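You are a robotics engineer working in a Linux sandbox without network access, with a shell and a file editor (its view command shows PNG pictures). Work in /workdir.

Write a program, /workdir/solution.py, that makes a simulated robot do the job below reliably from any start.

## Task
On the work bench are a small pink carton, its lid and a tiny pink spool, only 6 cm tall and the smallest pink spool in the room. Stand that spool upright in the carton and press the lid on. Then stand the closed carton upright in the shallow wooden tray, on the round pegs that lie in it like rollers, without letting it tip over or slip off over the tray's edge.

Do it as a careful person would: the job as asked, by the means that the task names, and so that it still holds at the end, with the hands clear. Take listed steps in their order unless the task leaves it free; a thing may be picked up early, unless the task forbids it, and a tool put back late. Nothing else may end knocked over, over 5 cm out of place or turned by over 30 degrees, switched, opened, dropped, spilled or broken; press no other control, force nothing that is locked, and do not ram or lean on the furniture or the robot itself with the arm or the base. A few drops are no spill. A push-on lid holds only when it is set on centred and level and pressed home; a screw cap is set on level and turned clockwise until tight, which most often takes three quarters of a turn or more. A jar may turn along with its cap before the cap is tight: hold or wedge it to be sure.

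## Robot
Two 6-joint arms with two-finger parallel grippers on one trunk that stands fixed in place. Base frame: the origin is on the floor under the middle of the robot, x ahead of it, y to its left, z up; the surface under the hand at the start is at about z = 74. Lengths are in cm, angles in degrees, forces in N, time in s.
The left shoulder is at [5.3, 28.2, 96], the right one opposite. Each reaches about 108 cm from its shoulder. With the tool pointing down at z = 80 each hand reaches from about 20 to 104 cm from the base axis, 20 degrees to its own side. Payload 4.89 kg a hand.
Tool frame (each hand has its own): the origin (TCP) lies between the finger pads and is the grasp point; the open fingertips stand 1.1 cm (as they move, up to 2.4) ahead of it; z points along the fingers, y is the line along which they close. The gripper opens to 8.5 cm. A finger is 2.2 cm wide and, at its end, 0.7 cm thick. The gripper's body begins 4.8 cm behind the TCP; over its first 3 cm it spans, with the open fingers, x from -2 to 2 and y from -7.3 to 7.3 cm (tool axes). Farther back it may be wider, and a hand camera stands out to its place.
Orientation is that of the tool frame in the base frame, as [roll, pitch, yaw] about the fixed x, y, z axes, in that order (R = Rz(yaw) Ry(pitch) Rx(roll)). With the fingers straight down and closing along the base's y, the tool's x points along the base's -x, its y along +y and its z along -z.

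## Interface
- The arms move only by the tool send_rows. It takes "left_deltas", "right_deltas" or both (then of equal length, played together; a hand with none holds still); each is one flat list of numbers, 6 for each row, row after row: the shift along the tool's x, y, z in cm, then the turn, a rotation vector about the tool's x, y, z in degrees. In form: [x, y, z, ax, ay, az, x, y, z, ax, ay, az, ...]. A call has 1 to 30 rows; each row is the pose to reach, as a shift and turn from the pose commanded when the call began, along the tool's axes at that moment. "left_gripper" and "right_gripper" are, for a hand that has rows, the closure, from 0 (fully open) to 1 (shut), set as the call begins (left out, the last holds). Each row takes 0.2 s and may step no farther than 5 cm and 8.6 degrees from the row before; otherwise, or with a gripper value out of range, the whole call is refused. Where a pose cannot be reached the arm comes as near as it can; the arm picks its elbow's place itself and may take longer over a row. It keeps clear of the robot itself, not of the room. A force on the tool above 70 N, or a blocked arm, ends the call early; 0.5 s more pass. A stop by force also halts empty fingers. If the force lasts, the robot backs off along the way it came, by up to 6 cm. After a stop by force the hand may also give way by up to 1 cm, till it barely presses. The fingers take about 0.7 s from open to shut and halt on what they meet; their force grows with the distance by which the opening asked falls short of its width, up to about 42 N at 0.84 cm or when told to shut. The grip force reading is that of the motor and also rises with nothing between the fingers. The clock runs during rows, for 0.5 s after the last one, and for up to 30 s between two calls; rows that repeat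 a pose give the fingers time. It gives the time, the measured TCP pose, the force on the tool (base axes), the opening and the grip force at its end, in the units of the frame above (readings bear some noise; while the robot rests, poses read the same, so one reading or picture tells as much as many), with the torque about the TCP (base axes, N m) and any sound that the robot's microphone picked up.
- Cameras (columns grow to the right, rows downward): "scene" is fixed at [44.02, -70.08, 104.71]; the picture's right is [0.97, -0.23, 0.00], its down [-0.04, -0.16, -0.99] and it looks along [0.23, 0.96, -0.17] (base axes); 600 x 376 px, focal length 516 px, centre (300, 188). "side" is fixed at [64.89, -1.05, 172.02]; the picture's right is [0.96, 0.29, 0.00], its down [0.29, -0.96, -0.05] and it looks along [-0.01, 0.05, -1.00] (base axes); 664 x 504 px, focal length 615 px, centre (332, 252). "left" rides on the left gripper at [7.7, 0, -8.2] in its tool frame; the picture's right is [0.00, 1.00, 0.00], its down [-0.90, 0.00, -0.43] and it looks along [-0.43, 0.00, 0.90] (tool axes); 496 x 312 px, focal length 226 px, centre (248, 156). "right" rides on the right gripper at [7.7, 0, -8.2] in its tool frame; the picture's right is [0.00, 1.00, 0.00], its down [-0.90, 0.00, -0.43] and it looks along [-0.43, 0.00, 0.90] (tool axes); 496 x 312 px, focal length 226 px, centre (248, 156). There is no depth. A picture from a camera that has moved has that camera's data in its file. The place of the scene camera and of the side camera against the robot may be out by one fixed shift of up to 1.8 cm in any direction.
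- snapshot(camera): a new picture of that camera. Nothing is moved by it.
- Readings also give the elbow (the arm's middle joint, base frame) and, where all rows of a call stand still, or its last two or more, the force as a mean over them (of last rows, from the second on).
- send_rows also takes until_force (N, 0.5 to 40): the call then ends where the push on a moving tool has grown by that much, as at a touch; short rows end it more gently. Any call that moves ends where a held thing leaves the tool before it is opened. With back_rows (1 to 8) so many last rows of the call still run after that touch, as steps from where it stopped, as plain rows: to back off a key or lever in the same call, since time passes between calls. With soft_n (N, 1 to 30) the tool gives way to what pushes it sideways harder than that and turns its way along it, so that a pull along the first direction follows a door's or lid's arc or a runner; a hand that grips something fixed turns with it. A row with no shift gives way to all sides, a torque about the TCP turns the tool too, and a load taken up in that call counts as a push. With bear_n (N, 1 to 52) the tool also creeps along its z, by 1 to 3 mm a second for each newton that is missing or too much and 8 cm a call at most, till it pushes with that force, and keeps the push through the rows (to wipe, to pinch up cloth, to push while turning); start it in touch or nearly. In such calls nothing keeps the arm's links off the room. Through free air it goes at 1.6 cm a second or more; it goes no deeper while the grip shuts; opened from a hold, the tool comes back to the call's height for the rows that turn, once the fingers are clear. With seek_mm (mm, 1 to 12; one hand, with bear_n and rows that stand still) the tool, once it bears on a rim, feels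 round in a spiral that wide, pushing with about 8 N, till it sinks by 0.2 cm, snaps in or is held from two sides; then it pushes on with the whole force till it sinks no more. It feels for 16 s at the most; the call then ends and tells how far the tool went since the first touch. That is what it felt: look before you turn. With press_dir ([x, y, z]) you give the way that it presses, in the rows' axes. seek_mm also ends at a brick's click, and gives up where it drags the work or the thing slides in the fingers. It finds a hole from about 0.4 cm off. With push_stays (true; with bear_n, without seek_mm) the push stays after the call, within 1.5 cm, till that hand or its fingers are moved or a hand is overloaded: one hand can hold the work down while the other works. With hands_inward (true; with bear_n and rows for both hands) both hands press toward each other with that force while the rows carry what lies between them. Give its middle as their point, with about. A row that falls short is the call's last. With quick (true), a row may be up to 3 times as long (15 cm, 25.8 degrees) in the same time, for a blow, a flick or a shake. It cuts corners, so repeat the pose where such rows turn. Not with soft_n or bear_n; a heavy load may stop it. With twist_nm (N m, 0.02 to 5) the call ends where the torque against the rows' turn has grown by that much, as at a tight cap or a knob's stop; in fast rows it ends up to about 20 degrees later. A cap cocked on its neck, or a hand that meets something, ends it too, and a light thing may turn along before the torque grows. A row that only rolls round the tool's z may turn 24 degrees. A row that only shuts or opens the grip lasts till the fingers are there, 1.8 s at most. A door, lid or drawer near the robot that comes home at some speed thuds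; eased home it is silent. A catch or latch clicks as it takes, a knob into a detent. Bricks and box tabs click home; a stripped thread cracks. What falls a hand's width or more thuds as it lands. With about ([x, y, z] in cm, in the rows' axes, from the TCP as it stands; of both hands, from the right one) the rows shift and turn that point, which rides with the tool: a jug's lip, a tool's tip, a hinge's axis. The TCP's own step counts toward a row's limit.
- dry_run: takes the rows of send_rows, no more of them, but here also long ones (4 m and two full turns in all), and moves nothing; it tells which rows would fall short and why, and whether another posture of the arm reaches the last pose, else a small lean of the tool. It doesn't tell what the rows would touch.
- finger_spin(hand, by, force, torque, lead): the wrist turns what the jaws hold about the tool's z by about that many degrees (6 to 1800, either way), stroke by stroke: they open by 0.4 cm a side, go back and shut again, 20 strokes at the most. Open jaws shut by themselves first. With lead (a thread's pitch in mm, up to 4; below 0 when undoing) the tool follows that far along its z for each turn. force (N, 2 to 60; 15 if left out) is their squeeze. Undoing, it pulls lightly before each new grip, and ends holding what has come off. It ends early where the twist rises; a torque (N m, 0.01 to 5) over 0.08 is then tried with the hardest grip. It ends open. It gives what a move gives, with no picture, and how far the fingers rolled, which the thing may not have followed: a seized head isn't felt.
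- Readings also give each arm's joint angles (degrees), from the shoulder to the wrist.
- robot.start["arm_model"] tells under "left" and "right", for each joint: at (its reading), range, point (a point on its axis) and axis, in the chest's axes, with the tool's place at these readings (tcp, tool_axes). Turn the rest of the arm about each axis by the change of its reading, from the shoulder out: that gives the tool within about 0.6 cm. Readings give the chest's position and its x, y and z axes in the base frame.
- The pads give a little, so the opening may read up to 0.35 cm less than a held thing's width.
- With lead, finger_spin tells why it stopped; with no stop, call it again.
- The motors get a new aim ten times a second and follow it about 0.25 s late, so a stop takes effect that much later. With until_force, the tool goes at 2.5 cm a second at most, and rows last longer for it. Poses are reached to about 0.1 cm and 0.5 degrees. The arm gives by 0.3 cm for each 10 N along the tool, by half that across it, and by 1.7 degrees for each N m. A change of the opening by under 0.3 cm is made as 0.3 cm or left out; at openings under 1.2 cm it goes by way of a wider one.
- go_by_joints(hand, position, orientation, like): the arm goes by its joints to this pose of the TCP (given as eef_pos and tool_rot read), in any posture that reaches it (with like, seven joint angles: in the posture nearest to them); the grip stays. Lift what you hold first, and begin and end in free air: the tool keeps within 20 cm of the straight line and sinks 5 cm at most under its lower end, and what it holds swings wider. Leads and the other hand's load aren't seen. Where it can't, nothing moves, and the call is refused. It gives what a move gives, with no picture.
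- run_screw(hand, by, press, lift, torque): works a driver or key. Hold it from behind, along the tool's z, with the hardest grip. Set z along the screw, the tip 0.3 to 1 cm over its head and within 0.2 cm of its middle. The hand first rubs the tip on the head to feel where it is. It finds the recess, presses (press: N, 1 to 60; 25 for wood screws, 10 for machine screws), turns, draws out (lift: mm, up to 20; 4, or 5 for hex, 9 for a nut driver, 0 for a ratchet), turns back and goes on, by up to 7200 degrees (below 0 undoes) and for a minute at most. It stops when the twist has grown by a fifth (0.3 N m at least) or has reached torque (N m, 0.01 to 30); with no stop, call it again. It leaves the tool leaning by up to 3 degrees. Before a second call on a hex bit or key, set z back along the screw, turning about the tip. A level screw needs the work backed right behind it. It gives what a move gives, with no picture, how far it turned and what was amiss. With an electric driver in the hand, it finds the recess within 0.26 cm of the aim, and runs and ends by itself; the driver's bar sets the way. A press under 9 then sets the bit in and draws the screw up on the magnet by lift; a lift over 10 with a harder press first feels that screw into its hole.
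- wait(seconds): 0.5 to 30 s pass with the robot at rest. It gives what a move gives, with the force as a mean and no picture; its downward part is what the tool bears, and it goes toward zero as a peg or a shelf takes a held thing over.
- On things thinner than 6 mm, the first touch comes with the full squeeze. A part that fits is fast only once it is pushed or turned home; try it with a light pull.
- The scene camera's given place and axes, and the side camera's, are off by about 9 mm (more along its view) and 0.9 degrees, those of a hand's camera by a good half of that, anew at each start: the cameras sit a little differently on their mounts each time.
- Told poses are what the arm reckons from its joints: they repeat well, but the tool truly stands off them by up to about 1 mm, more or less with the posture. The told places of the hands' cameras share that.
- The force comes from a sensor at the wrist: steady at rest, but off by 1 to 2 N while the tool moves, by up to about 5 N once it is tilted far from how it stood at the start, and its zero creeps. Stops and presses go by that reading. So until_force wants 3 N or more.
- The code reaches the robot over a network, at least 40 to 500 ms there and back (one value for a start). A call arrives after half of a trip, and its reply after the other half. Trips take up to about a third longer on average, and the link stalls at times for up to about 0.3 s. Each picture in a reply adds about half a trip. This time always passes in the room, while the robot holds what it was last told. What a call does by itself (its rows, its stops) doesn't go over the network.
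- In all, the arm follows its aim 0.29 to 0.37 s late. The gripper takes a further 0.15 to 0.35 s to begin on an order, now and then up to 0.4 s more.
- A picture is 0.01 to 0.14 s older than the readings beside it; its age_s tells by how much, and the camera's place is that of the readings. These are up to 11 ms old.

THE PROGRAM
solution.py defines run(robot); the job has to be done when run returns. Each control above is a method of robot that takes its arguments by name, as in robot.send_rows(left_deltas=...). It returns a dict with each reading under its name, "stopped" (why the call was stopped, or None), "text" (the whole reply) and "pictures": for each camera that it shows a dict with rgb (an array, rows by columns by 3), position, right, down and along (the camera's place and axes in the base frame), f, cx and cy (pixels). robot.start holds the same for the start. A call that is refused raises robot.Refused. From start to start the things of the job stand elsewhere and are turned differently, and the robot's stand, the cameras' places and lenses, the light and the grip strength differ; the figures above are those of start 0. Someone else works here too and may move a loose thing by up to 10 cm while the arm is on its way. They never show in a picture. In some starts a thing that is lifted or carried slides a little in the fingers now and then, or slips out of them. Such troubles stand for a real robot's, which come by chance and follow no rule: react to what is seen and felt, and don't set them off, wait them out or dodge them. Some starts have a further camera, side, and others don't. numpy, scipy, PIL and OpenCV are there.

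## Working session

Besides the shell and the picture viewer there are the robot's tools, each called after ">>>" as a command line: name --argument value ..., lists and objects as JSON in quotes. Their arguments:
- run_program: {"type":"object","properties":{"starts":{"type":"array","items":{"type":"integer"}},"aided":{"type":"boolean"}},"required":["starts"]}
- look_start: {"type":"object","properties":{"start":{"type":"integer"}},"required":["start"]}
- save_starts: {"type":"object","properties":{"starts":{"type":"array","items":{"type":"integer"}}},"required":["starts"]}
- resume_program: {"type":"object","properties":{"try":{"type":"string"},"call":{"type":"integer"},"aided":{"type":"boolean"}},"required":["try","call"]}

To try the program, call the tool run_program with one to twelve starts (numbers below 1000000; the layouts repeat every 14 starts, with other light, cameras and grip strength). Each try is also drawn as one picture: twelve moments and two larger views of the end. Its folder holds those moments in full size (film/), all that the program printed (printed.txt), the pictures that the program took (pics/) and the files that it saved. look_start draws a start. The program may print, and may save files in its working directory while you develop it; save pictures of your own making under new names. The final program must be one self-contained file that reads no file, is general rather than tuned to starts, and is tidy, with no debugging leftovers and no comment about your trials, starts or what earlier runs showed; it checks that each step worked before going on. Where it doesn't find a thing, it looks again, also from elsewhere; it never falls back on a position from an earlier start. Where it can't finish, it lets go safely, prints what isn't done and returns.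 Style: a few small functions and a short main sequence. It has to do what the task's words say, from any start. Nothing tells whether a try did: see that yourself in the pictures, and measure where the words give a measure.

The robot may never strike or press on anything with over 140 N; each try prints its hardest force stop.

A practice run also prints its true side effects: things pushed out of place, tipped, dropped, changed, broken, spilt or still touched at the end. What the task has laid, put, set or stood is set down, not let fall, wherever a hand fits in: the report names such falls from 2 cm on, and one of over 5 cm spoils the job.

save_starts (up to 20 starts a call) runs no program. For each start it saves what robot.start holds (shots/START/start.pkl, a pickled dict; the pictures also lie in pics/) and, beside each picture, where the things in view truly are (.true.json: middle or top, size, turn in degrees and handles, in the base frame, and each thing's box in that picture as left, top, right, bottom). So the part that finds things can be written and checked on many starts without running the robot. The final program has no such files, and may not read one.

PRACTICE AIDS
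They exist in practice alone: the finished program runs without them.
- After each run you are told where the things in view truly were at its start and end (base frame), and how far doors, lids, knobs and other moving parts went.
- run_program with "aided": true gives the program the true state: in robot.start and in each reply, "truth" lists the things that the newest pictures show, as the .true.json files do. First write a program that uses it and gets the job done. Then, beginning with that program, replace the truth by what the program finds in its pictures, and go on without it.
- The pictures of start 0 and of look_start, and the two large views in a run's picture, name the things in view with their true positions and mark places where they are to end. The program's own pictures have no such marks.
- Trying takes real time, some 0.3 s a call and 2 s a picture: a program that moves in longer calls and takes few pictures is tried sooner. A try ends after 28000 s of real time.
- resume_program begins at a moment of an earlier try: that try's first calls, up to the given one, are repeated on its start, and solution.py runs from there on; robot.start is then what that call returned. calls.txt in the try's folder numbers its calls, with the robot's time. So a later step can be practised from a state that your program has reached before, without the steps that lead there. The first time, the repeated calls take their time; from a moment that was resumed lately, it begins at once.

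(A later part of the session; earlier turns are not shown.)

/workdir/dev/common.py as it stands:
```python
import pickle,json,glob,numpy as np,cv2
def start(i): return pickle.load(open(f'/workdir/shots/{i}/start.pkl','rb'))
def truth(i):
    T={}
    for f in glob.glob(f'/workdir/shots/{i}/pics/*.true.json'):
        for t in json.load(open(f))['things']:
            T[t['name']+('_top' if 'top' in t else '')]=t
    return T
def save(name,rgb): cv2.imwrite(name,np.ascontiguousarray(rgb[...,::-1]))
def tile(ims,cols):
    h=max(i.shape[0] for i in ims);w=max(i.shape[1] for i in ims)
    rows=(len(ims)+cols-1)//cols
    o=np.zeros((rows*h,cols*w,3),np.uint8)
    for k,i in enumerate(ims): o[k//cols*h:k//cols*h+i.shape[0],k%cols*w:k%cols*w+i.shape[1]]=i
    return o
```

View /workdir/dev/m1.png

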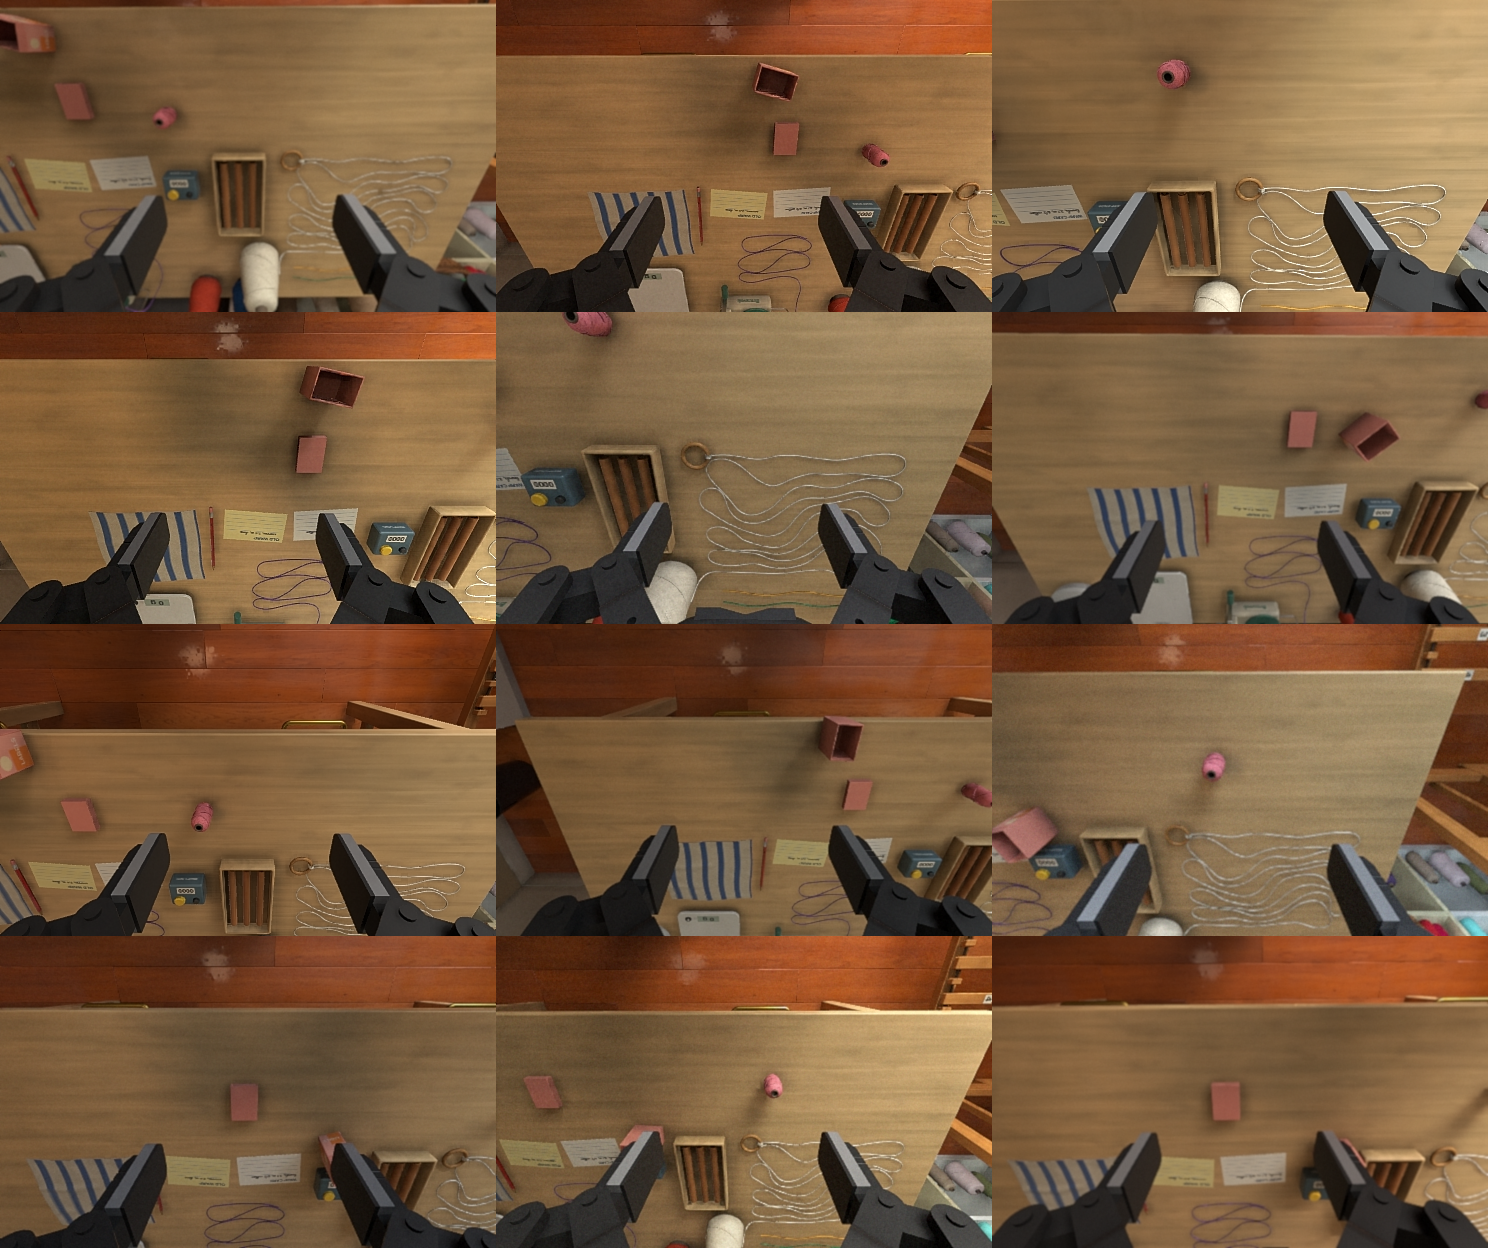

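View /workdir/dev/m2.png

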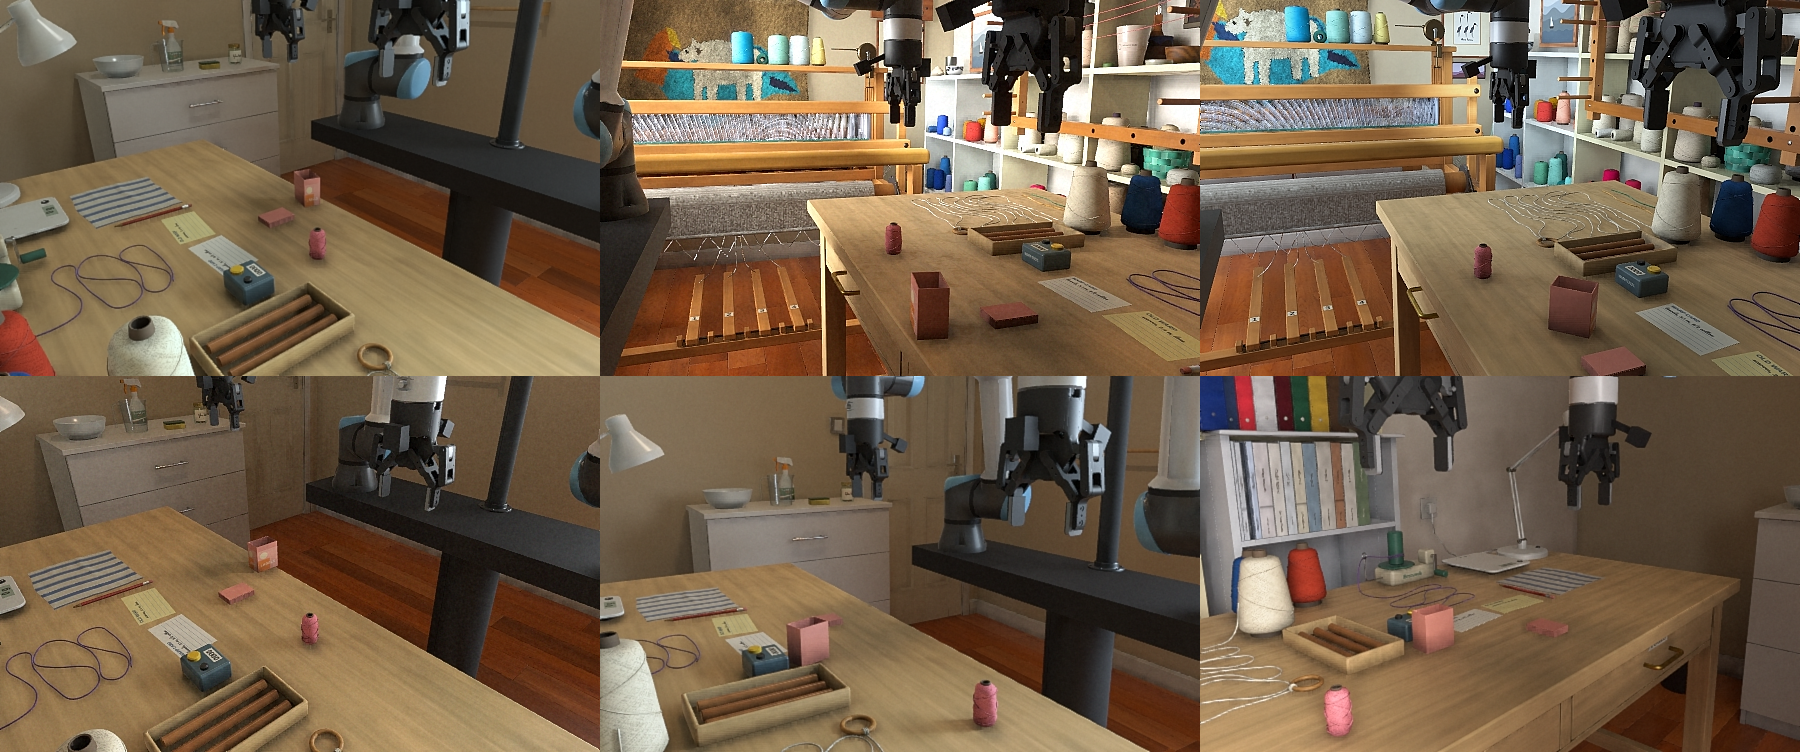

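```bash
cd /workdir; cat > dev/base.py <<'E'
import numpy as np, pickle, cv2
from scipy.spatial.transform import Rotation as Rot
def down(yaw, tilt=0.0):
    return (Rot.from_euler('z', yaw, degrees=True) * Rot.from_euler('y', 180 + tilt, degrees=True)).as_matrix()
class Arm:
    def __init__(s, robot, side):
        s.robot, s.side, s.r = robot, side, robot.start
        s.log = []
    def get(s, k): return s.r[f'{s.side}_{k}']
    @property
    def p(s): return np.array(s.get('eef_pos'), float)
    @property
    def R(s): return Rot.from_euler('xyz', s.get('tool_rot'), degrees=True).as_matrix()
    def move(s, p=None, R=None, step=4.0, grip=None, hold=0, **kw):
        p = s.p if p is None else np.array(p, float); R = s.R if R is None else R
        d = s.R.T @ (p - s.p); w = Rot.from_matrix(s.R.T @ R).as_rotvec(degrees=True)
        n = int(max(1, np.ceil(np.linalg.norm(d) / step), np.ceil(np.linalg.norm(w) / 8)))
        rows = [np.r_[d, w] * (i + 1) / n for i in range(n)]; rows += rows[-1:] * hold
        if grip is not None: kw[f'{s.side}_gripper'] = grip
        s.r = s.robot.send_rows(**{f'{s.side}_deltas': np.ravel(rows).tolist()}, **kw)
        return s.r
    def snap(s, tag='', cam=None):
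        r = s.robot.snapshot(camera=cam or s.side)
        s.log.append(dict(tag=tag, pic=r['pictures'][cam or s.side], read={k: v for k, v in s.r.items() if k not in ('pictures',)}, snap={k: v for k, v in r.items() if k != 'pictures'}))
        return r
    def show(s, tag=''):
        print(tag, 't', s.r['time'], s.get('eef_pos'), s.get('tool_rot'), 'F', s.get('contact_force'), 'T', s.get('ft_torque'), 'w', s.get('gripper_width'), s.get('gripper_force'), s.r['stopped'], [l for l in s.r['text'].split('\n') if not l.startswith(('left_', 'right_', 'chest', 'time'))])
def thing(r, name, top=False):
    for t in r['truth']:
        if t['name'] == name and ('top' in t) == top: return t
E
cat dev/base.py > solution.py; cat >> solution.py <<'E'
def run(robot):
    L, Rr = Arm(robot, 'left'), Arm(robot, 'right')
    print(type(robot.start['truth']), str(robot.start['truth'])[:300])
    sp = np.array(thing(robot.start, 'yarn spool')['centre']); bx = thing(robot.start, 'label box'); b = np.array(bx['centre']); lid = np.array(thing(robot.start, 'box lid')['centre']); tr = np.array(thing(robot.start, 'peg tray', True)['top'])
    r = Rr.move([45, -50, 110]); print(r.keys(), r['pictures'].keys()); print(r['text'])
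    r = L.snap('start'); print(r.keys()); print(r['text'])
    print(robot.dry_run(left_deltas=[-60, 0, 0, 0, 0, 0])['text'])
    for nm, c, top in (('spool', sp, 79.7), ('box', b, 80.8), ('lid', lid, 75.2)):
        for yaw, h, off in ((0, 12, 0), (0, 5, 0), (0, 5, 4), (-90, 5, 2), (60, 5, 2)):
            R = down(yaw)
            L.move(np.r_[c[:2], max(top + h, 84)] - off * R[:, 0], R); L.show(nm); L.snap(f'{nm} {yaw} {h} {off}')
        L.move(L.p + [0, 0, 8], down(0))
    for yaw, h, off in ((0, 95, -5), (0, 86, -4), (90, 88, 0)):
        L.move([tr[0] + off, tr[1], h], down(yaw)); L.show('tray'); L.snap('tray')
    L.move([62, 20, 95], down(0))
    for g in (0, .2, .4, .6, .8, 1):
        L.move(grip=g, hold=3); L.show(f'grip {g}'); L.snap(f'grip {g}')
    L.move([62, 30, 79], down(0))
    for g in (1, .7, .45, .25, 0):
        L.move([62, 30, 77.5], grip=g, hold=3); L.move([62, 30, 74], until_force=3, step=0.3); L.show(f'touch {g}')
        L.r = robot.wait(seconds=.5); L.show('wait')
    L.move([62, 30, 90])
    pickle.dump(L.log, open('log.pkl', 'wb'))
E
```

```text
(no output)
```

>>> run_program --starts '[2]' --aided true

```text
start 2: the program ran to its end; ended at 115 s after 72 calls; force stops 0; side effects: none; picture: runs/002_start2/film.png
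truly, at the start (base frame, cm): yarn spool middle [58.6, 19.0, 76.8], turned 103.0 degrees; label box top [53.4, -12.5, 74.4], turned 169.0 degrees; label box middle [53.4, -12.5, 77.4], turned 169.0 degrees; peg tray top [86.5, 17.5, 74.5], turned -90.0 degrees; start ring middle [77.8, 28.7, 74.3], turned -90.0 degrees; box lid middle [65.0, -13.0, 74.6], turned -90.0 degrees; spare peg middle [86.5, 20.3, 75.3], turned -90.0 degrees; spare peg middle [86.5, 17.3, 75.3], turned -90.0 degrees; peg tray middle [86.5, 17.5, 75.4], turned -90.0 degrees; spare peg middle [86.5, 14.3, 75.3], turned -90.0 degrees; old warp slip middle [81.5, -22.5, 74.0], its own corners [[78.3, -15.9, 74.0], [77.2, -28.5, 74.0], [84.7, -29.2, 74.0], [85.8, -16.5, 74.0]], 100% lying open; zero key middle [84.2, 6.9, 77.5], slid to -0.0 (shut 0.0, open 0.4); shuttle drawer middle [68.6, 30.7, 62.6], slid to 0.0 (shut 0.0, open 30.0); end counter middle [83.0, 5.0, 75.7], turned -90.0 degrees; count key middle [84.2, 3.5, 77.5], slid to -0.0 (shut 0.0, open 0.4); pencil middle [85.0, -31.5, 74.4], turned -2.0 degrees
truly, at the end (base frame, cm): yarn spool middle [58.6, 19.0, 76.8], turned 103.0 degrees; label box top [53.4, -12.5, 74.4], turned 169.0 degrees; label box middle [53.4, -12.5, 77.4], turned 169.0 degrees; peg tray top [86.5, 17.5, 74.5], turned -90.0 degrees; start ring middle [77.8, 28.7, 74.3], turned -90.0 degrees; shuttle drawer middle [68.6, 30.7, 62.6], slid to 0.0 (shut 0.0, open 30.0); spare peg middle [86.5, 20.3, 75.3], turned -90.0 degrees; spare peg middle [86.5, 17.3, 75.3], turned -90.0 degrees; peg tray middle [86.5, 17.5, 75.4], turned -90.0 degrees; spare peg middle [86.5, 14.3, 75.3], turned -90.0 degrees; zero key middle [84.2, 6.9, 77.5], slid to -0.0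 (shut 0.0, open 0.4); end counter middle [83.0, 5.0, 75.7], turned -90.0 degrees; count key middle [84.2, 3.5, 77.5], slid to -0.0 (shut 0.0, open 0.4); warp yarn middle [91.9, 46.5, 74.2]; warp cone middle [105.0, 22.0, 82.0], turned -90.0 degrees
truly, parts that move: zero key slides from 0 (shut) to 4 (open) mm: -0 at the start, -0 to -0 on the way, -0 at the end; shuttle drawer slides from 0 (shut) to 300 (open) mm: 0 at the start, 0 to 0 on the way, 0 at the end; count key slides from 0 (shut) to 4 (open) mm: -0 at the start, -0 to -0 on the way, -0 at the end; tool drawer slides from 0 (shut) to 300 (open) mm: 0 at the start, 0 to 0 on the way, 0 at the end
one []
touch 0.7 t 95.2 [62.05, 29.96, 76.36] [179.9, 0.0, -180.0] F [-0.8, 0.0, 1.8] T [-0.01, -0.07, 0.0] w 2.59 0.1 stopped in row 6 (left hand): the force on the tool changed by as much as was asked; the commanded pose now lies on the row's line, as far along as the tool got ["left joints allow a turn about the tool's z of: [170.0, -170.0]", "stopped in row 6 (left hand): the force on the tool changed by as much as was asked; the commanded pose now lies on the row's line, as far along as the tool got"]
wait t 96.5 [62.04, 29.96, 76.36] [179.9, 0.1, -180.0] F [-0.5, -0.1, 1.2] T [0.03, -0.06, 0.01] w 2.59 0.0 None []
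touch 0.45 t 100.5 [62.01, 30.05, 76.13] [179.9, 0.1, -180.0] F [-0.3, 0.9, 1.1] T [-0.13, -0.08, 0.02] w 4.68 0.2 stopped in row 7 (left hand): the force on the tool changed by as much as was asked; the commanded pose now lies on the row's line, as far along as the tool got ["left joints allow a turn about the tool's z of: [170.0, -170.0]", "stopped in row 7 (left hand): the force on the tool changed by as much as was asked; the commanded pose now lies on the row's line, as far along as the tool got"]
wait t 101.8 [62.01, 30.05, 76.14] [179.9, 0.1, -180.0] F [-0.6, 0.9, 1.0] T [-0.11, -0.08, 0.01] w 4.68 0.0 None []
touch 0.25 t 106.0 [62.02, 29.99, 75.79] [179.9, 0.0, -180.0] F [-0.9, 0.4, 1.1] T [-0.05, -0.13, 0.02] w 6.41 0.3 stopped in row 8 (left hand): the force on the tool changed by as much as was asked; the commanded pose now lies on the row's line, as far along as the tool got ["left joints allow a turn about the tool's z of: [170.0, -170.0]", "stopped in row 8 (left hand): the force on the tool changed by as much as was asked; the commanded pose now lies on the row's line, as far along as the tool got"]
wait t 107.3 [62.02, 29.98, 75.79] [179.9, 0.1, -180.0] F [-1.0, 0.5, 0.7] T [-0.05, -0.13, 0.01] w 6.41 0.1 None []
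touch 0 t 112.0 [62.06, 30.04, 75.08] [180.0, 0.0, 179.9] F [-0.3, -0.2, 0.8] T [-0.01, -0.04, 0.03] w 8.5 0.3 stopped in row 11 (left hand): the force on the tool changed by as much as was asked; the commanded pose now lies on the row's line, as far along as the tool got ["left joints allow a turn about the tool's z of: [170.0, -170.0]", "stopped in row 11 (left hand): the force on the tool changed by as much as was asked; the commanded pose now lies on the row's line, as far along as the tool got"]
wait t 113.2 [62.06, 30.04, 75.09] [179.9, 0.1, -180.0] F [-0.1, -0.1, 0.5] T [0.01, -0.04, 0.03] w 8.5 0.3 None []
```

```bash
cd /workdir; ls runs/002_start2 runs/002_start2/pics | head -30; cut -c1-260 runs/002_start2/printed.txt | sed 's/left joints allow a turn about the tool.s z of//' | head -100; head -5 runs/002_start2/calls.txt | cut -c1-200
```

```text
runs/002_start2:
calls.txt
film
film.png
log.pkl
pics
printed.txt
solution.py

runs/002_start2/pics:
000_left.json
000_left.png
000_right.json
000_right.png
000_scene.json
000_scene.png
000_side.json
000_side.png
002_left.json
002_left.png
005_left.json
005_left.png
008_left.json
008_left.png
010_left.json
010_left.png
013_left.json
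013_left.png
016_left.json
016_left.png
<class 'list'> [{'name': 'yarn spool', 'centre': [58.6, 19.0, 76.8], 'size': [2.8, 2.8, 5.7], 'yaw': 103.0, 'tilt': 0, 'foot_top_z': [74.0, 79.7]}, {'name': 'label box', 'top': [53.4, -12.5, 74.4], 'size': [3.4, 5.4], 'yaw': 169.0}, {'name': 'label box', 'cent
dict_keys(['stopped', 'text', 'time', 'left_eef_pos', 'left_tool_rot', 'left_contact_force', 'left_ft_torque', 'left_gripper_width', 'left_gripper_force', 'left_joint angles', 'left_elbow', 'right_eef_pos', 'right_tool_rot', 'right_contact_force', 'right_ft_to
time: 2.4
left_eef_pos: [62.69, 27.13, 98.94]
left_tool_rot: [-179.9, -0.1, -179.9]
left_contact_force: [-0.3, 0.2, 0.8]
left_ft_torque: [-0.03, -0.05, 0.0]
left_gripper_width: 8.53
left_gripper_force: 0.1
left_joint angles: [1.4, 14.2, 0.0, 96.7, 110.9, 89.9, 1.5]
left_elbow: [16.38, 41.0, 137.2]
right_eef_pos: [44.99, -49.99, 109.95]
right_tool_rot: [179.8, 0.1, 180.0]
right_contact_force: [-0.2, 0.4, -0.3]
right_ft_torque: [-0.06, -0.02, 0.01]
right_gripper_width: 8.53
right_gripper_force: 0.1
right_joint angles: [-31.4, -15.9, 0.0, 109.9, 94.0, 89.8, -31.4]
right_elbow: [-3.62, -35.29, 136.92]
right joints allow a turn about the tool's z of: [200.0, -140.0]
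chest position: [-0.01, -0.03, 95.99]
chest axes: [[1.0, -0.0001, 0.0], [0.0001, 1.0, 0.0001], [0.0, -0.0001, 1.0]]
dict_keys(['stopped', 'text', 'taken', 'truth', 'pictures'])
taken
left hand would fall short: row 1 (row 1: joint 3 at its end (1 is at the shoulder); short by 29.7 cm and 0.0 degrees; no clear posture reaches the last pose from here)
spool t 4.7 [58.61, 19.02, 91.7] [179.9, 0.0, -179.9] F [-0.7, 0.0, 0.5] T [-0.01, -0.11, 0.0] w 8.53 0.1 None [": [180.0, -160.0]"]
spool t 6.5 [58.6, 18.96, 84.76] [-180.0, -0.1, -179.9] F [0.1, 0.2, 0.9] T [-0.03, 0.01, 0.01] w 8.53 0.1 None [": [180.0, -160.0]"]
spool t 8.6 [62.59, 19.04, 84.63] [-179.9, -0.2, -179.9] F [-0.8, 0.3, 0.0] T [-0.05, -0.12, 0.0] w 8.53 0.0 None [": [180.0, -160.0]"]
spool t 12.4 [58.61, 17.02, 84.72] [179.7, 0.0, 89.8] F [0.3, 0.3, -0.2] T [-0.04, 0.04, 0.0] w 8.53 0.1 None [": [90.0, -250.0]"]
spool t 17.6 [59.62, 20.75, 84.68] [179.9, -0.1, -120.1] F [-0.5, -0.4, 0.1] T [0.05, -0.09, 0.01] w 8.53 0.2 None [": [240.0, -100.0]"]
box t 23.6 [53.43, -12.58, 92.78] [-179.9, 0.3, -179.9] F [-0.5, 0.4, 0.0] T [-0.06, -0.06, 0.01] w 8.53 0.0 None [": [210.0, -130.0]"]
box t 25.4 [53.36, -12.47, 85.86] [179.9, -0.2, -179.9] F [-0.3, -0.4, 0.7] T [0.04, -0.04, 0.0] w 8.53 0.0 None [": [210.0, -130.0]"]
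box t 27.2 [57.35, -12.44, 85.78] [-179.9, 0.1, 179.6] F [-1.3, 0.3, 0.0] T [-0.05, -0.19, -0.02] w 8.53 0.0 None [": [210.0, -130.0]"]
box t 31.0 [53.48, -14.55, 85.79] [179.9, 0.1, 90.1] F [-0.4, 0.1, 0.1] T [0.0, -0.07, -0.01] w 8.53 0.1 None [": [120.0, -220.0]"]
box t 36.3 [54.41, -10.77, 85.8] [179.8, 0.1, -120.0] F [0.0, -0.2, 0.5] T [0.02, 0.0, 0.01] w 8.53 0.1 None [": [270.0, -70.0]"]
lid t 41.0 [64.97, -12.97, 87.11] [179.9, -0.1, -179.8] F [-0.8, 0.1, 0.6] T [-0.02, -0.12, -0.01] w 8.53 0.0 None [": [200.0, -140.0]"]
lid t 42.6 [65.02, -13.04, 84.07] [180.0, 0.0, 179.7] F [-0.3, 0.5, 0.3] T [-0.08, -0.04, 0.0] w 8.53 0.1 None [": [200.0, -140.0]"]
lid t 44.3 [68.98, -13.0, 83.95] [180.0, -0.1, -179.8] F [-0.7, 0.1, -0.1] T [-0.03, -0.11, -0.01] w 8.53 0.0 None [": [200.0, -140.0]"]
lid t 48.0 [65.01, -15.07, 84.02] [-179.9, 0.2, 89.9] F [0.0, 0.3, 0.0] T [-0.04, 0.01, 0.01] w 8.53 0.0 None [": [120.0, -230.0]"]
lid t 53.2 [66.03, -11.26, 83.96] [179.9, 0.2, -119.9] F [-1.0, 0.2, 0.3] T [-0.03, -0.16, 0.01] w 8.53 0.0 None [": [260.0, -80.0]"]
tray t 59.0 [81.54, 17.53, 95.11] [179.9, 0.0, -180.0] F [-0.5, -0.1, 0.0] T [0.01, -0.08, -0.01] w 8.53 0.0 None [": [180.0, -160.0]"]
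tray t 61.0 [82.4, 17.55, 86.01] [179.8, 0.0, -180.0] F [-0.2, 0.1, -0.1] T [-0.01, -0.03, 0.01] w 8.53 0.1 None [": [180.0, -160.0]"]
tray t 64.8 [86.54, 17.48, 87.96] [179.8, 0.1, -90.1] F [-0.6, 0.0, -0.2] T [0.0, -0.08, -0.01] w 8.53 0.1 None [": [270.0, -70.0]"]
grip 0 t 70.4 [62.01, 19.97, 94.98] [-179.8, 0.2, -180.0] F [0.1, -0.4, 0.4] T [0.06, 0.01, 0.01] w 8.53 0.0 None [": [180.0, -160.0]"]
grip 0.2 t 73.0 [62.01, 19.97, 94.98] [-179.8, 0.2, -180.0] F [0.0, -0.4, 0.2] T [0.06, 0.01, 0.01] w 6.84 0.0 None [": [180.0, -160.0]"]
grip 0.4 t 75.7 [62.01, 19.97, 94.98] [-179.8, 0.2, -180.0] F [0.1, -0.3, 0.1] T [0.05, 0.01, 0.0] w 5.11 0.1 None [": [180.0, -160.0]"]
grip 0.6 t 78.3 [62.01, 19.97, 94.98] [-179.8, 0.2, -180.0] F [0.0, -0.2, 0.2] T [0.06, 0.01, 0.01] w 3.46 0.0 None [": [180.0, -160.0]"]
grip 0.8 t 81.3 [62.01, 19.97, 94.98] [-179.8, 0.2, -180.0] F [0.2, -0.1, 0.2] T [0.03, 0.03, 0.0] w 1.73 0.1 None [": [180.0, -160.0]"]
grip 1 t 83.9 [62.01, 19.97, 94.98] [-179.8, 0.2, -180.0] F [0.2, -0.3, 0.2] T [0.06, 0.02, 0.0] w 0.0 31.5 None [": [180.0, -160.0]"]
touch 1 t 90.1 [62.01, 29.98, 76.37] [179.9, 0.1, -180.0] F [0.1, -0.2, 0.6] T [-0.02, -0.01, 0.02] w 0.0 31.2 stopped in row 6 (left hand): the force on the tool changed by as much as was asked; the commanded pose now lies on the row's line, as far along as t
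wait t 91.5 [62.01, 29.98, 76.37] [179.9, 0.1, -180.0] F [-0.4, -0.1, 0.2] T [0.01, -0.04, 0.01] w 0.0 31.7 None []
touch 0.7 t 95.2 [62.05, 29.96, 76.36] [179.9, 0.0, -180.0] F [-0.8, 0.0, 1.8] T [-0.01, -0.07, 0.0] w 2.59 0.1 stopped in row 6 (left hand): the force on the tool changed by as much as was asked; the commanded pose now lies on the row's line, as far along as 
wait t 96.5 [62.04, 29.96, 76.36] [179.9, 0.1, -180.0] F [-0.5, -0.1, 1.2] T [0.03, -0.06, 0.01] w 2.59 0.0 None []
touch 0.45 t 100.5 [62.01, 30.05, 76.13] [179.9, 0.1, -180.0] F [-0.3, 0.9, 1.1] T [-0.13, -0.08, 0.02] w 4.68 0.2 stopped in row 7 (left hand): the force on the tool changed by as much as was asked; the commanded pose now lies on the row's line, as far along 
wait t 101.8 [62.01, 30.05, 76.14] [179.9, 0.1, -180.0] F [-0.6, 0.9, 1.0] T [-0.11, -0.08, 0.01] w 4.68 0.0 None []
touch 0.25 t 106.0 [62.02, 29.99, 75.79] [179.9, 0.0, -180.0] F [-0.9, 0.4, 1.1] T [-0.05, -0.13, 0.02] w 6.41 0.3 stopped in row 8 (left hand): the force on the tool changed by as much as was asked; the commanded pose now lies on the row's line, as far along 
wait t 107.3 [62.02, 29.98, 75.79] [179.9, 0.1, -180.0] F [-1.0, 0.5, 0.7] T [-0.05, -0.13, 0.01] w 6.41 0.1 None []
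touch 0 t 112.0 [62.06, 30.04, 75.08] [180.0, 0.0, 179.9] F [-0.3, -0.2, 0.8] T [-0.01, -0.04, 0.03] w 8.5 0.3 stopped in row 11 (left hand): the force on the tool changed by as much as was asked; the commanded pose now lies on the row's line, as far along as 
wait t 113.2 [62.06, 30.04, 75.09] [179.9, 0.1, -180.0] F [-0.1, -0.1, 0.5] T [0.01, -0.04, 0.03] w 8.5 0.3 None []
1 2.4 s send_rows
2 2.7 s snapshot
3 3.2 s dry_run
4 4.7 s send_rows
5 5.0 s snapshot
```

```bash
cd /workdir/dev; python3 -c "
from common import *
L=pickle.load(open('../runs/002_start2/log.pkl','rb'))
print([l['tag'] for l in L])
save('m1.png',tile([L[i]['pic']['rgb'] for i in (2,3,4,6,7,8,9,10,13,14,17,18)],3))
"
```

```text
['start', 'spool 0 12 0', 'spool 0 5 0', 'spool 0 5 4', 'spool -90 5 2', 'spool 60 5 2', 'box 0 12 0', 'box 0 5 0', 'box 0 5 4', 'box -90 5 2', 'box 60 5 2', 'lid 0 12 0', 'lid 0 5 0', 'lid 0 5 4', 'lid -90 5 2', 'lid 60 5 2', 'tray', 'tray', 'tray', 'grip 0', 'grip 0.2', 'grip 0.4', 'grip 0.6', 'grip 0.8', 'grip 1']
```

View /workdir/dev/m1.png

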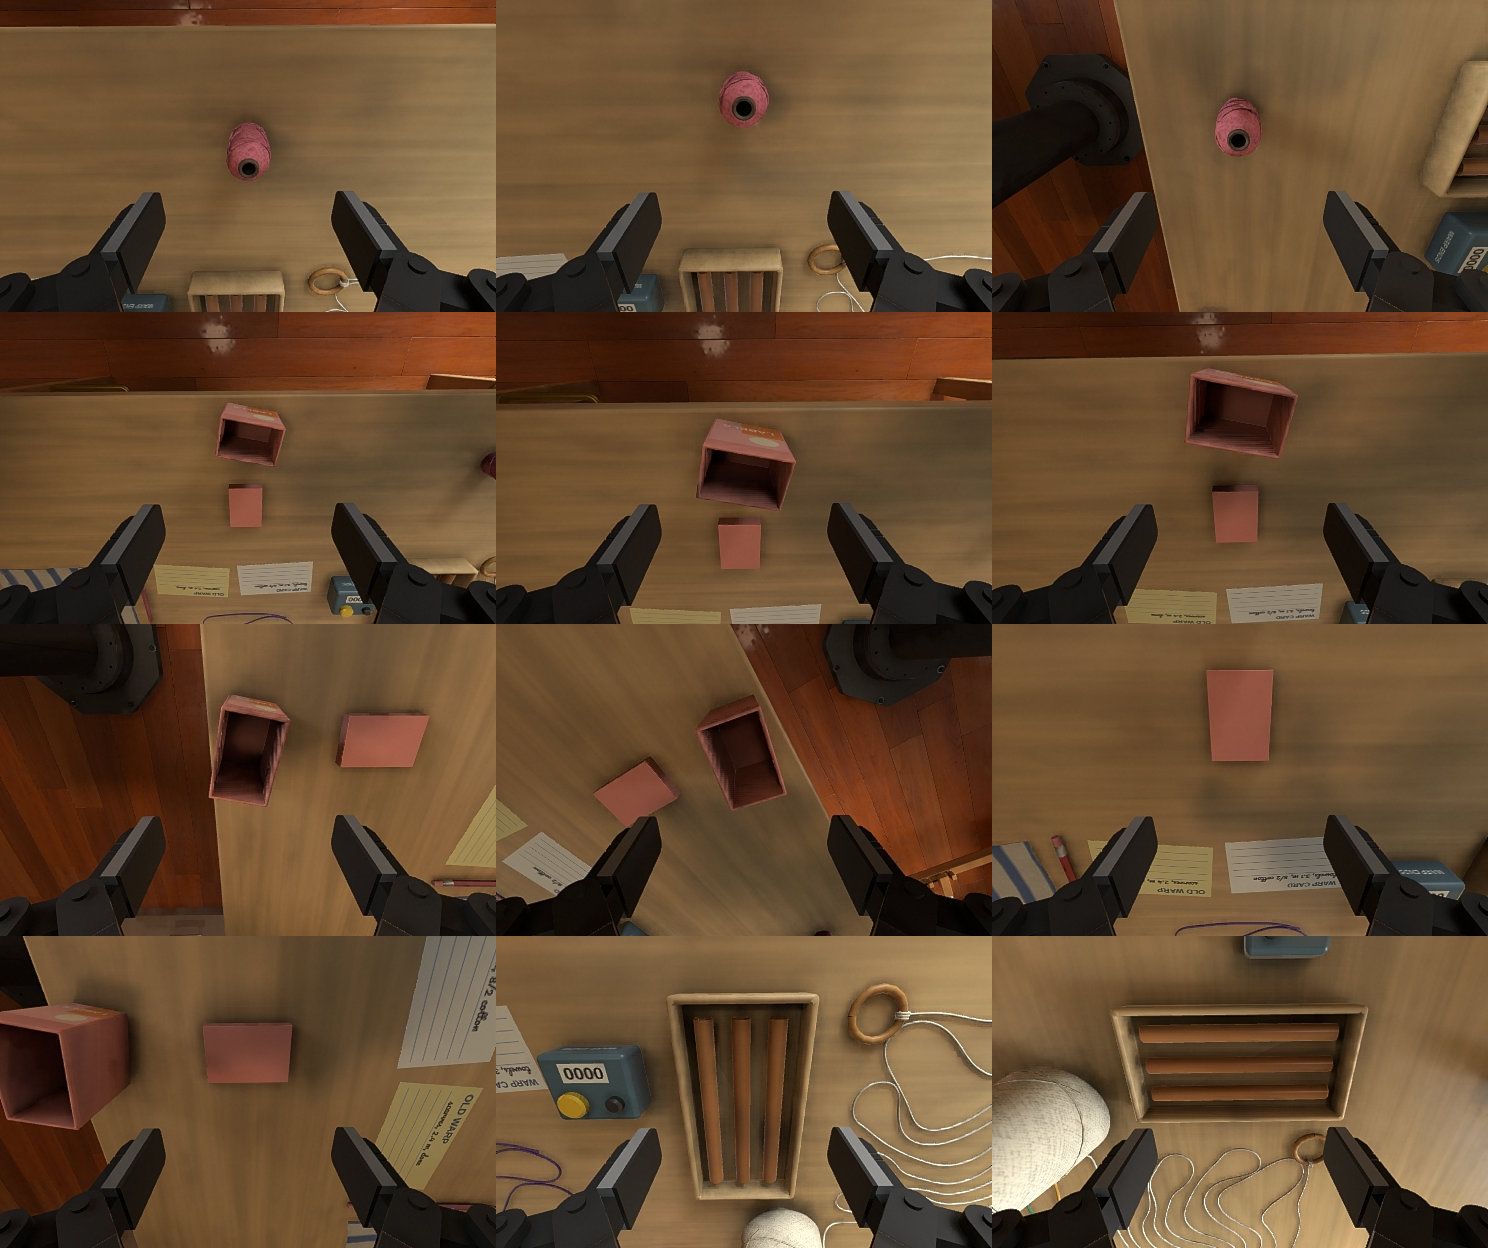

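```bash
cd /workdir/dev; python3 -c "
from common import *
L=pickle.load(open('../runs/002_start2/log.pkl','rb'))
def z(im,cx,cy,r,n=400): return cv2.resize(im[max(cy-r,0):cy+r,max(cx-r,0):cx+r],(n,n),interpolation=cv2.INTER_CUBIC)
s0=start(0)['pictures']['scene']['rgb'];s6=start(6)['pictures']['scene']['rgb'];s2=start(2)['pictures']['scene']['rgb']
save('m1.png',tile([z(s0,300,320,32),z(s6,138,333,34),z(s2,365,305,70),z(L[2]['pic']['rgb'],248,152,36),z(L[7]['pic']['rgb'],250,152,60),z(L[8]['pic']['rgb'],250,100,64),z(L[3]['pic']['rgb'],248,100,36),z(L[18]['pic']['rgb'],330,125,60)],4))
"
```

```text
(no output)
```

View /workdir/dev/m1.png

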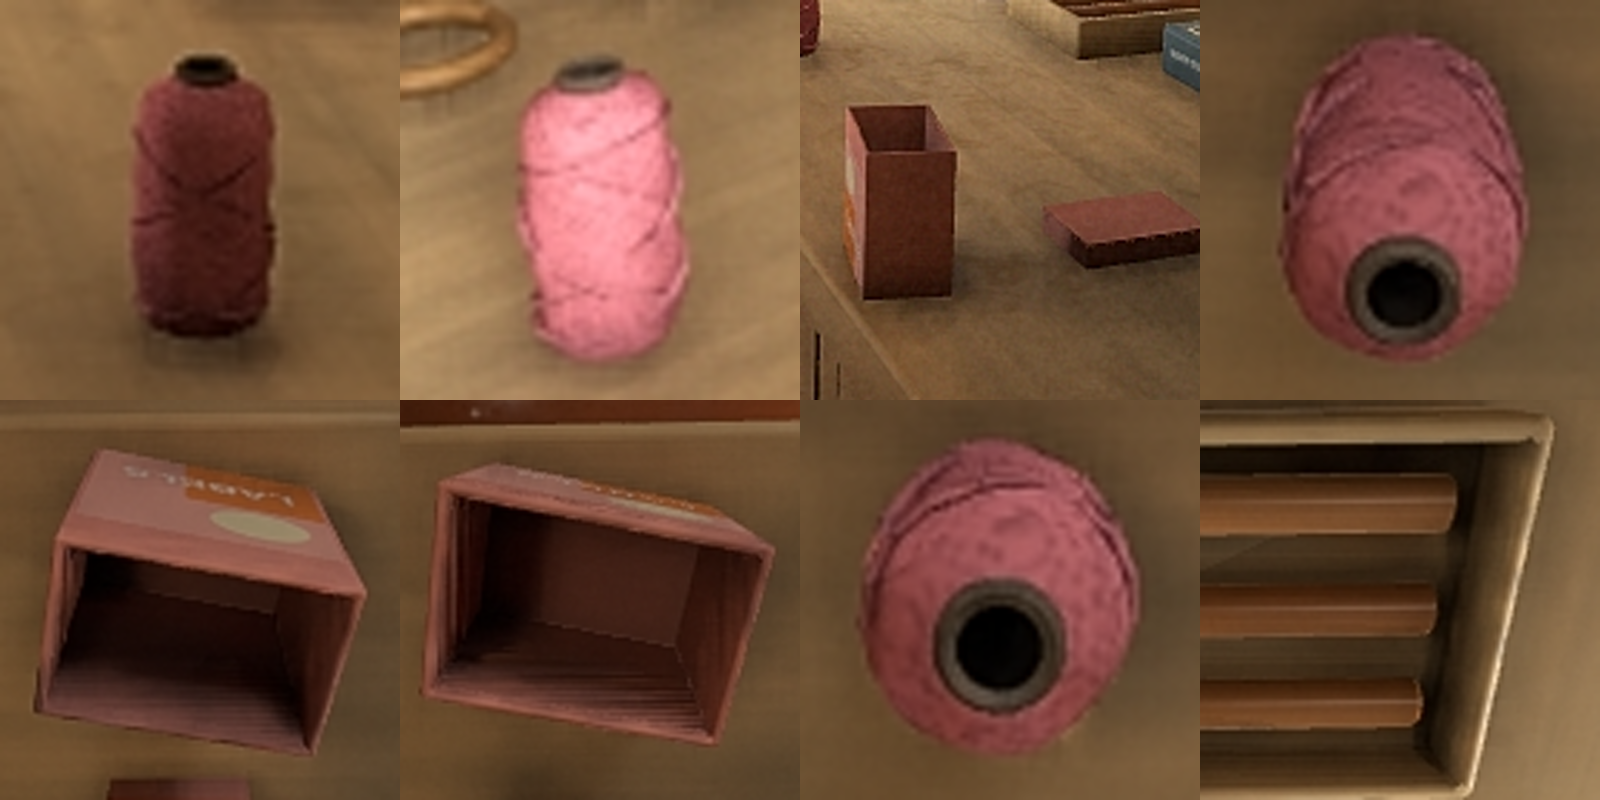

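```bash
cd /workdir; sed -i "s/if not l.startswith(('left_', 'right_', 'chest', 'time'))/if not l.startswith(('left', 'right', 'chest', 'time', 'stopped'))/; s/s.r\['stopped'\], /(s.r['stopped'] or '')[:70], /" dev/base.py; cat dev/base.py > solution.py; cat >> solution.py <<'E'
def wrap(a, m=180): return (a + m / 2) % m - m / 2
def tru(L, tag):
    r = L.snap(tag)
    print('   ', tag, [(t['name'], t['centre'], t.get('yaw'), t.get('tilt')) for t in r['truth'] if t['name'] in ('yarn spool', 'label box', 'box lid', 'spare peg') and 'centre' in t])
    return r
def run(robot):
    L, Rr = Arm(robot, 'left'), Arm(robot, 'right')
    sp = np.array(thing(robot.start, 'yarn spool')['centre']); bx = thing(robot.start, 'label box'); b = np.array(bx['centre']); lid = np.array(thing(robot.start, 'box lid')['centre']); tr = np.array(thing(robot.start, 'peg tray', True)['top'])
    by = wrap(bx['yaw'])
    Rr.move([45, -50, 110])
    g = lambda w: 1 - w / 8.53
    try:
        L.move([*sp[:2], 86], down(0), grip=g(5.5)); L.move([*sp[:2], 79.8], down(0)); L.move([*sp[:2], 79.8], down(0)); tru(L, 'at spool')
        L.move(grip=1, hold=4); L.show('grip'); tru(L, 'gripped')
        L.move([*sp[:2], 88.5]); L.show('lift'); tru(L, 'lifted')
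        R = down(by)
        L.move([*b[:2], 88.5] - 5 * R[:, 0], R); tru(L, 'look')
        L.move([*b[:2], 87.6], R); L.move([*b[:2], 87.6], R); L.show('over'); tru(L, 'over')
        L.move([*b[:2], 79.5], R, step=.6, until_force=3); L.show('in'); tru(L, 'in')
        L.move(grip=g(3.4), hold=4); L.show('open'); tru(L, 'open')
        L.move([*b[:2], 86], R, step=1); L.show('out');
        L.move([*b[:2], 86] - 5 * R[:, 0], R, grip=0); tru(L, 'out')
        L.move([*lid[:2], 86], down(0), grip=g(6.5)); L.move([*lid[:2], 76.5], down(0)); L.move([*lid[:2], 76.4], down(0)); L.show('at lid'); tru(L, 'at lid')
        L.move(grip=1, hold=4); L.show('grip'); tru(L, 'lid gripped')
        L.move([*lid[:2], 87]); tru(L, 'lid lifted')
        R = down(wrap(by + 90))
        L.move([*b[:2], 87] - 6 * R[:, 0], R); tru(L, 'look')
        L.move([*b[:2], 84], R); L.move([*b[:2], 83.8], R); L.show('over'); tru(L, 'over')
        L.move([*b[:2], 81], R, step=.2, until_force=3); L.show('touch'); tru(L, 'touch')
        for k in range(6):
            L.move(L.p - [0, 0, .2], hold=2); L.show('push'); tru(L, 'push')
            if L.get('contact_force')[2] > 28: break
        L.move(L.p + [0, 0, .5], hold=2); L.show('relax'); tru(L, 'relax')
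        L.move(L.p + [0, 0, 1.5], hold=2); L.show('pull'); tru(L, 'pull')
        L.move(L.p - [0, 0, 3], step=.2, until_force=3); L.show('down')
        L.move(grip=0, hold=4); L.move([*b[:2], 86] - 5 * R[:, 0], R); tru(L, 'closed')
        R = down(wrap(by))
        L.move([*b[:2], 86], R); L.move([*b[:2], 78.5], R); tru(L, 'at box')
        L.move(grip=1, hold=4); L.show('grip'); tru(L, 'box gripped')
        L.move([*b[:2], 85]); tru(L, 'box lifted')
        t = tr + [-3, 1.3, 0]
        L.move([*t[:2], 85], down(0)); tru(L, 'over tray')
        L.move([*t[:2], 79], down(0), step=.4, until_force=3); L.show('on pegs'); tru(L, 'on pegs')
        L.move(grip=g(7.2), hold=4); L.show('open'); tru(L, 'opened')
        L.move(grip=0, hold=3); L.move([*t[:2], 88], step=1); tru(L, 'end')
        robot.wait(seconds=10); tru(L, 'end')
    finally:
        pickle.dump(L.log, open('log.pkl', 'wb'))
E
```

```text
(no output)
```

>>> run_program --starts '[2]' --aided true

```text
start 2: the program ran to its end; ended at 117 s after 74 calls; force stops 2, the hardest at 83 N; side effects: label box tipped; picture: runs/003_start2/film.png
truly, at the start (base frame, cm): yarn spool middle [58.6, 19.0, 76.8], turned 103.0 degrees; label box top [53.4, -12.5, 74.4], turned 169.0 degrees; label box middle [53.4, -12.5, 77.4], turned 169.0 degrees; peg tray top [86.5, 17.5, 74.5], turned -90.0 degrees; start ring middle [77.8, 28.7, 74.3], turned -90.0 degrees; box lid middle [65.0, -13.0, 74.6], turned -90.0 degrees; spare peg middle [86.5, 20.3, 75.3], turned -90.0 degrees; spare peg middle [86.5, 17.3, 75.3], turned -90.0 degrees; peg tray middle [86.5, 17.5, 75.4], turned -90.0 degrees; spare peg middle [86.5, 14.3, 75.3], turned -90.0 degrees; old warp slip middle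 [81.5, -22.5, 74.0], its own corners [[78.3, -15.9, 74.0], [77.2, -28.5, 74.0], [84.7, -29.2, 74.0], [85.8, -16.5, 74.0]], 100% lying open; zero key middle [84.2, 6.9, 77.5], slid to -0.0 (shut 0.0, open 0.4); shuttle drawer middle [68.6, 30.7, 62.6], slid to 0.0 (shut 0.0, open 30.0); end counter middle [83.0, 5.0, 75.7], turned -90.0 degrees; count key middle [84.2, 3.5, 77.5], slid to -0.0 (shut 0.0, open 0.4); pencil middle [85.0, -31.5, 74.4], turned -2.0 degrees
truly, at the end (base frame, cm): yarn spool middle [83.4, 18.8, 78.8], turned -169.0 degrees; label box top [61.9, -11.9, 77.4], turned -27.0 degrees; label box middle [59.3, -10.6, 76.7], turned -27.0 degrees; peg tray top [86.5, 17.5, 74.5], turned -90.0 degrees; spare peg middle [86.5, 17.3, 75.3], turned -90.0 degrees; spare peg middle [86.5, 20.3, 75.3], turned -90.0 degrees; peg tray middle [86.5, 17.5, 75.4], turned -90.0 degrees; spare peg middle [86.5, 14.3, 75.3], turned -90.0 degrees; zero key middle [84.2, 6.9, 77.5], slid to -0.0 (shut 0.0, open 0.4); start ring middle [77.8, 28.7, 74.3], turned -90.0 degrees; end counter middle [83.0, 5.0, 75.7], turned -90.0 degrees; count key middle [84.2, 3.5, 77.5], slid to -0.0 (shut 0.0, open 0.4); warp cone middle [105.0, 22.0, 82.0], turned -90.0 degrees; warp card middle [81.0, -8.0, 74.0], turned -86.0 degrees; shuttle drawer middle [68.6, 30.7, 62.6], slid to 0.0 (shut 0.0, open 30.0); warp yarn middle [91.9, 46.5, 74.2]
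truly, parts that move: zero key slides from 0 (shut) to 4 (open) mm: -0 at the start, -0 to -0 on the way, -0 at the end; shuttle drawer slides from 0 (shut) to 300 (open) mm: 0 at the start, 0 to 0 on the way, 0 at the end; count key slides from 0 (shut) to 4 (open) mm: -0 at the start, -0 to -0 on the way, -0 at the end; tool drawer slides from 0 (shut) to 300 (open) mm: 0 at the start, 0 to 0 on the way, 0 at the end
 75.3], -90.0, 90), ('spare peg', [86.5, 20.3, 75.3], -90.0, 90)]
    at box [('yarn spool', [53.4, -12.7, 76.8], -179.0, 0), ('label box', [58.9, -10.4, 76.7], -29.0, 102), ('box lid', [65.1, -13.0, 74.6], -90.0, 0), ('spare peg', [86.5, 14.3, 75.3], -90.0, 90), ('spare peg', [86.5, 17.3, 75.3], -90.0, 90)]
grip t 87.2 [53.43, -12.5, 78.53] [179.9, 0.1, 169.0] F [-0.7, -0.6, 1.3] T [0.0, -0.1, 0.02] w 2.74 42.7  ['stops so far: 2, the hardest at 83 N']
    box gripped [('yarn spool', [53.4, -12.6, 76.9], 180.0, 0), ('label box', [59.3, -10.7, 76.7], -3.0, 99), ('box lid', [65.4, -13.1, 74.6], -90.0, 0), ('spare peg', [86.5, 14.3, 75.3], -90.0, 90), ('spare peg', [86.5, 17.3, 75.3], -90.0, 90)]
    box lifted [('yarn spool', [53.4, -12.6, 83.2], 180.0, 0), ('label box', [59.3, -10.6, 76.7], -27.0, 103), ('box lid', [65.4, -13.1, 74.6], -90.0, 0), ('spare peg', [86.5, 14.3, 75.3], -90.0, 90)]
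    over tray [('yarn spool', [83.4, 18.9, 83.3], -169.0, 0), ('label box', [59.3, -10.6, 76.7], -27.0, 103), ('spare peg', [86.5, 20.3, 75.3], -90.0, 90), ('spare peg', [86.5, 17.3, 75.3], -90.0, 90), ('spare peg', [86.5, 14.3, 75.3], -90.0, 90)]
on pegs t 96.8 [83.47, 18.78, 80.53] [180.0, -0.2, 179.8] F [0.1, 0.1, 0.9] T [-0.01, -0.03, 0.01] w 2.74 42.9 stopped in row 14 (left hand): the force on the tool changed by as muc ['stops so far: 2, the hardest at 83 N']
    on pegs [('yarn spool', [83.5, 18.7, 78.9], -169.0, 0), ('label box', [59.3, -10.6, 76.7], -27.0, 103), ('spare peg', [86.5, 17.3, 75.3], -90.0, 90), ('spare peg', [86.5, 20.3, 75.3], -90.0, 90), ('spare peg', [86.5, 14.3, 75.3], -90.0, 90)]
open t 100.0 [83.46, 18.78, 80.53] [180.0, -0.2, 179.8] F [-0.1, -0.1, 0.3] T [0.0, -0.03, 0.01] w 7.2 0.1  ['stops so far: 2, the hardest at 83 N']
    opened [('yarn spool', [83.4, 18.8, 78.8], -169.0, 1), ('label box', [59.3, -10.6, 76.7], -27.0, 103), ('spare peg', [86.5, 17.3, 75.3], -90.0, 90), ('spare peg', [86.5, 20.3, 75.3], -90.0, 90), ('spare peg', [86.5, 14.3, 75.3], -90.0, 90)]
    end [('yarn spool', [83.4, 18.8, 78.8], -169.0, 1), ('label box', [59.3, -10.6, 76.7], -27.0, 103), ('spare peg', [86.5, 17.3, 75.3], -90.0, 90), ('spare peg', [86.5, 20.3, 75.3], -90.0, 90), ('spare peg', [86.5, 14.3, 75.3], -90.0, 90)]
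    end [('yarn spool', [83.4, 18.8, 78.8], -169.0, 1), ('label box', [59.3, -10.6, 76.7], -27.0, 103), ('spare peg', [86.5, 17.3, 75.3], -90.0, 90), ('spare peg', [86.5, 20.3, 75.3], -90.0, 90), ('spare peg', [86.5, 14.3, 75.3], -90.0, 90)]
```

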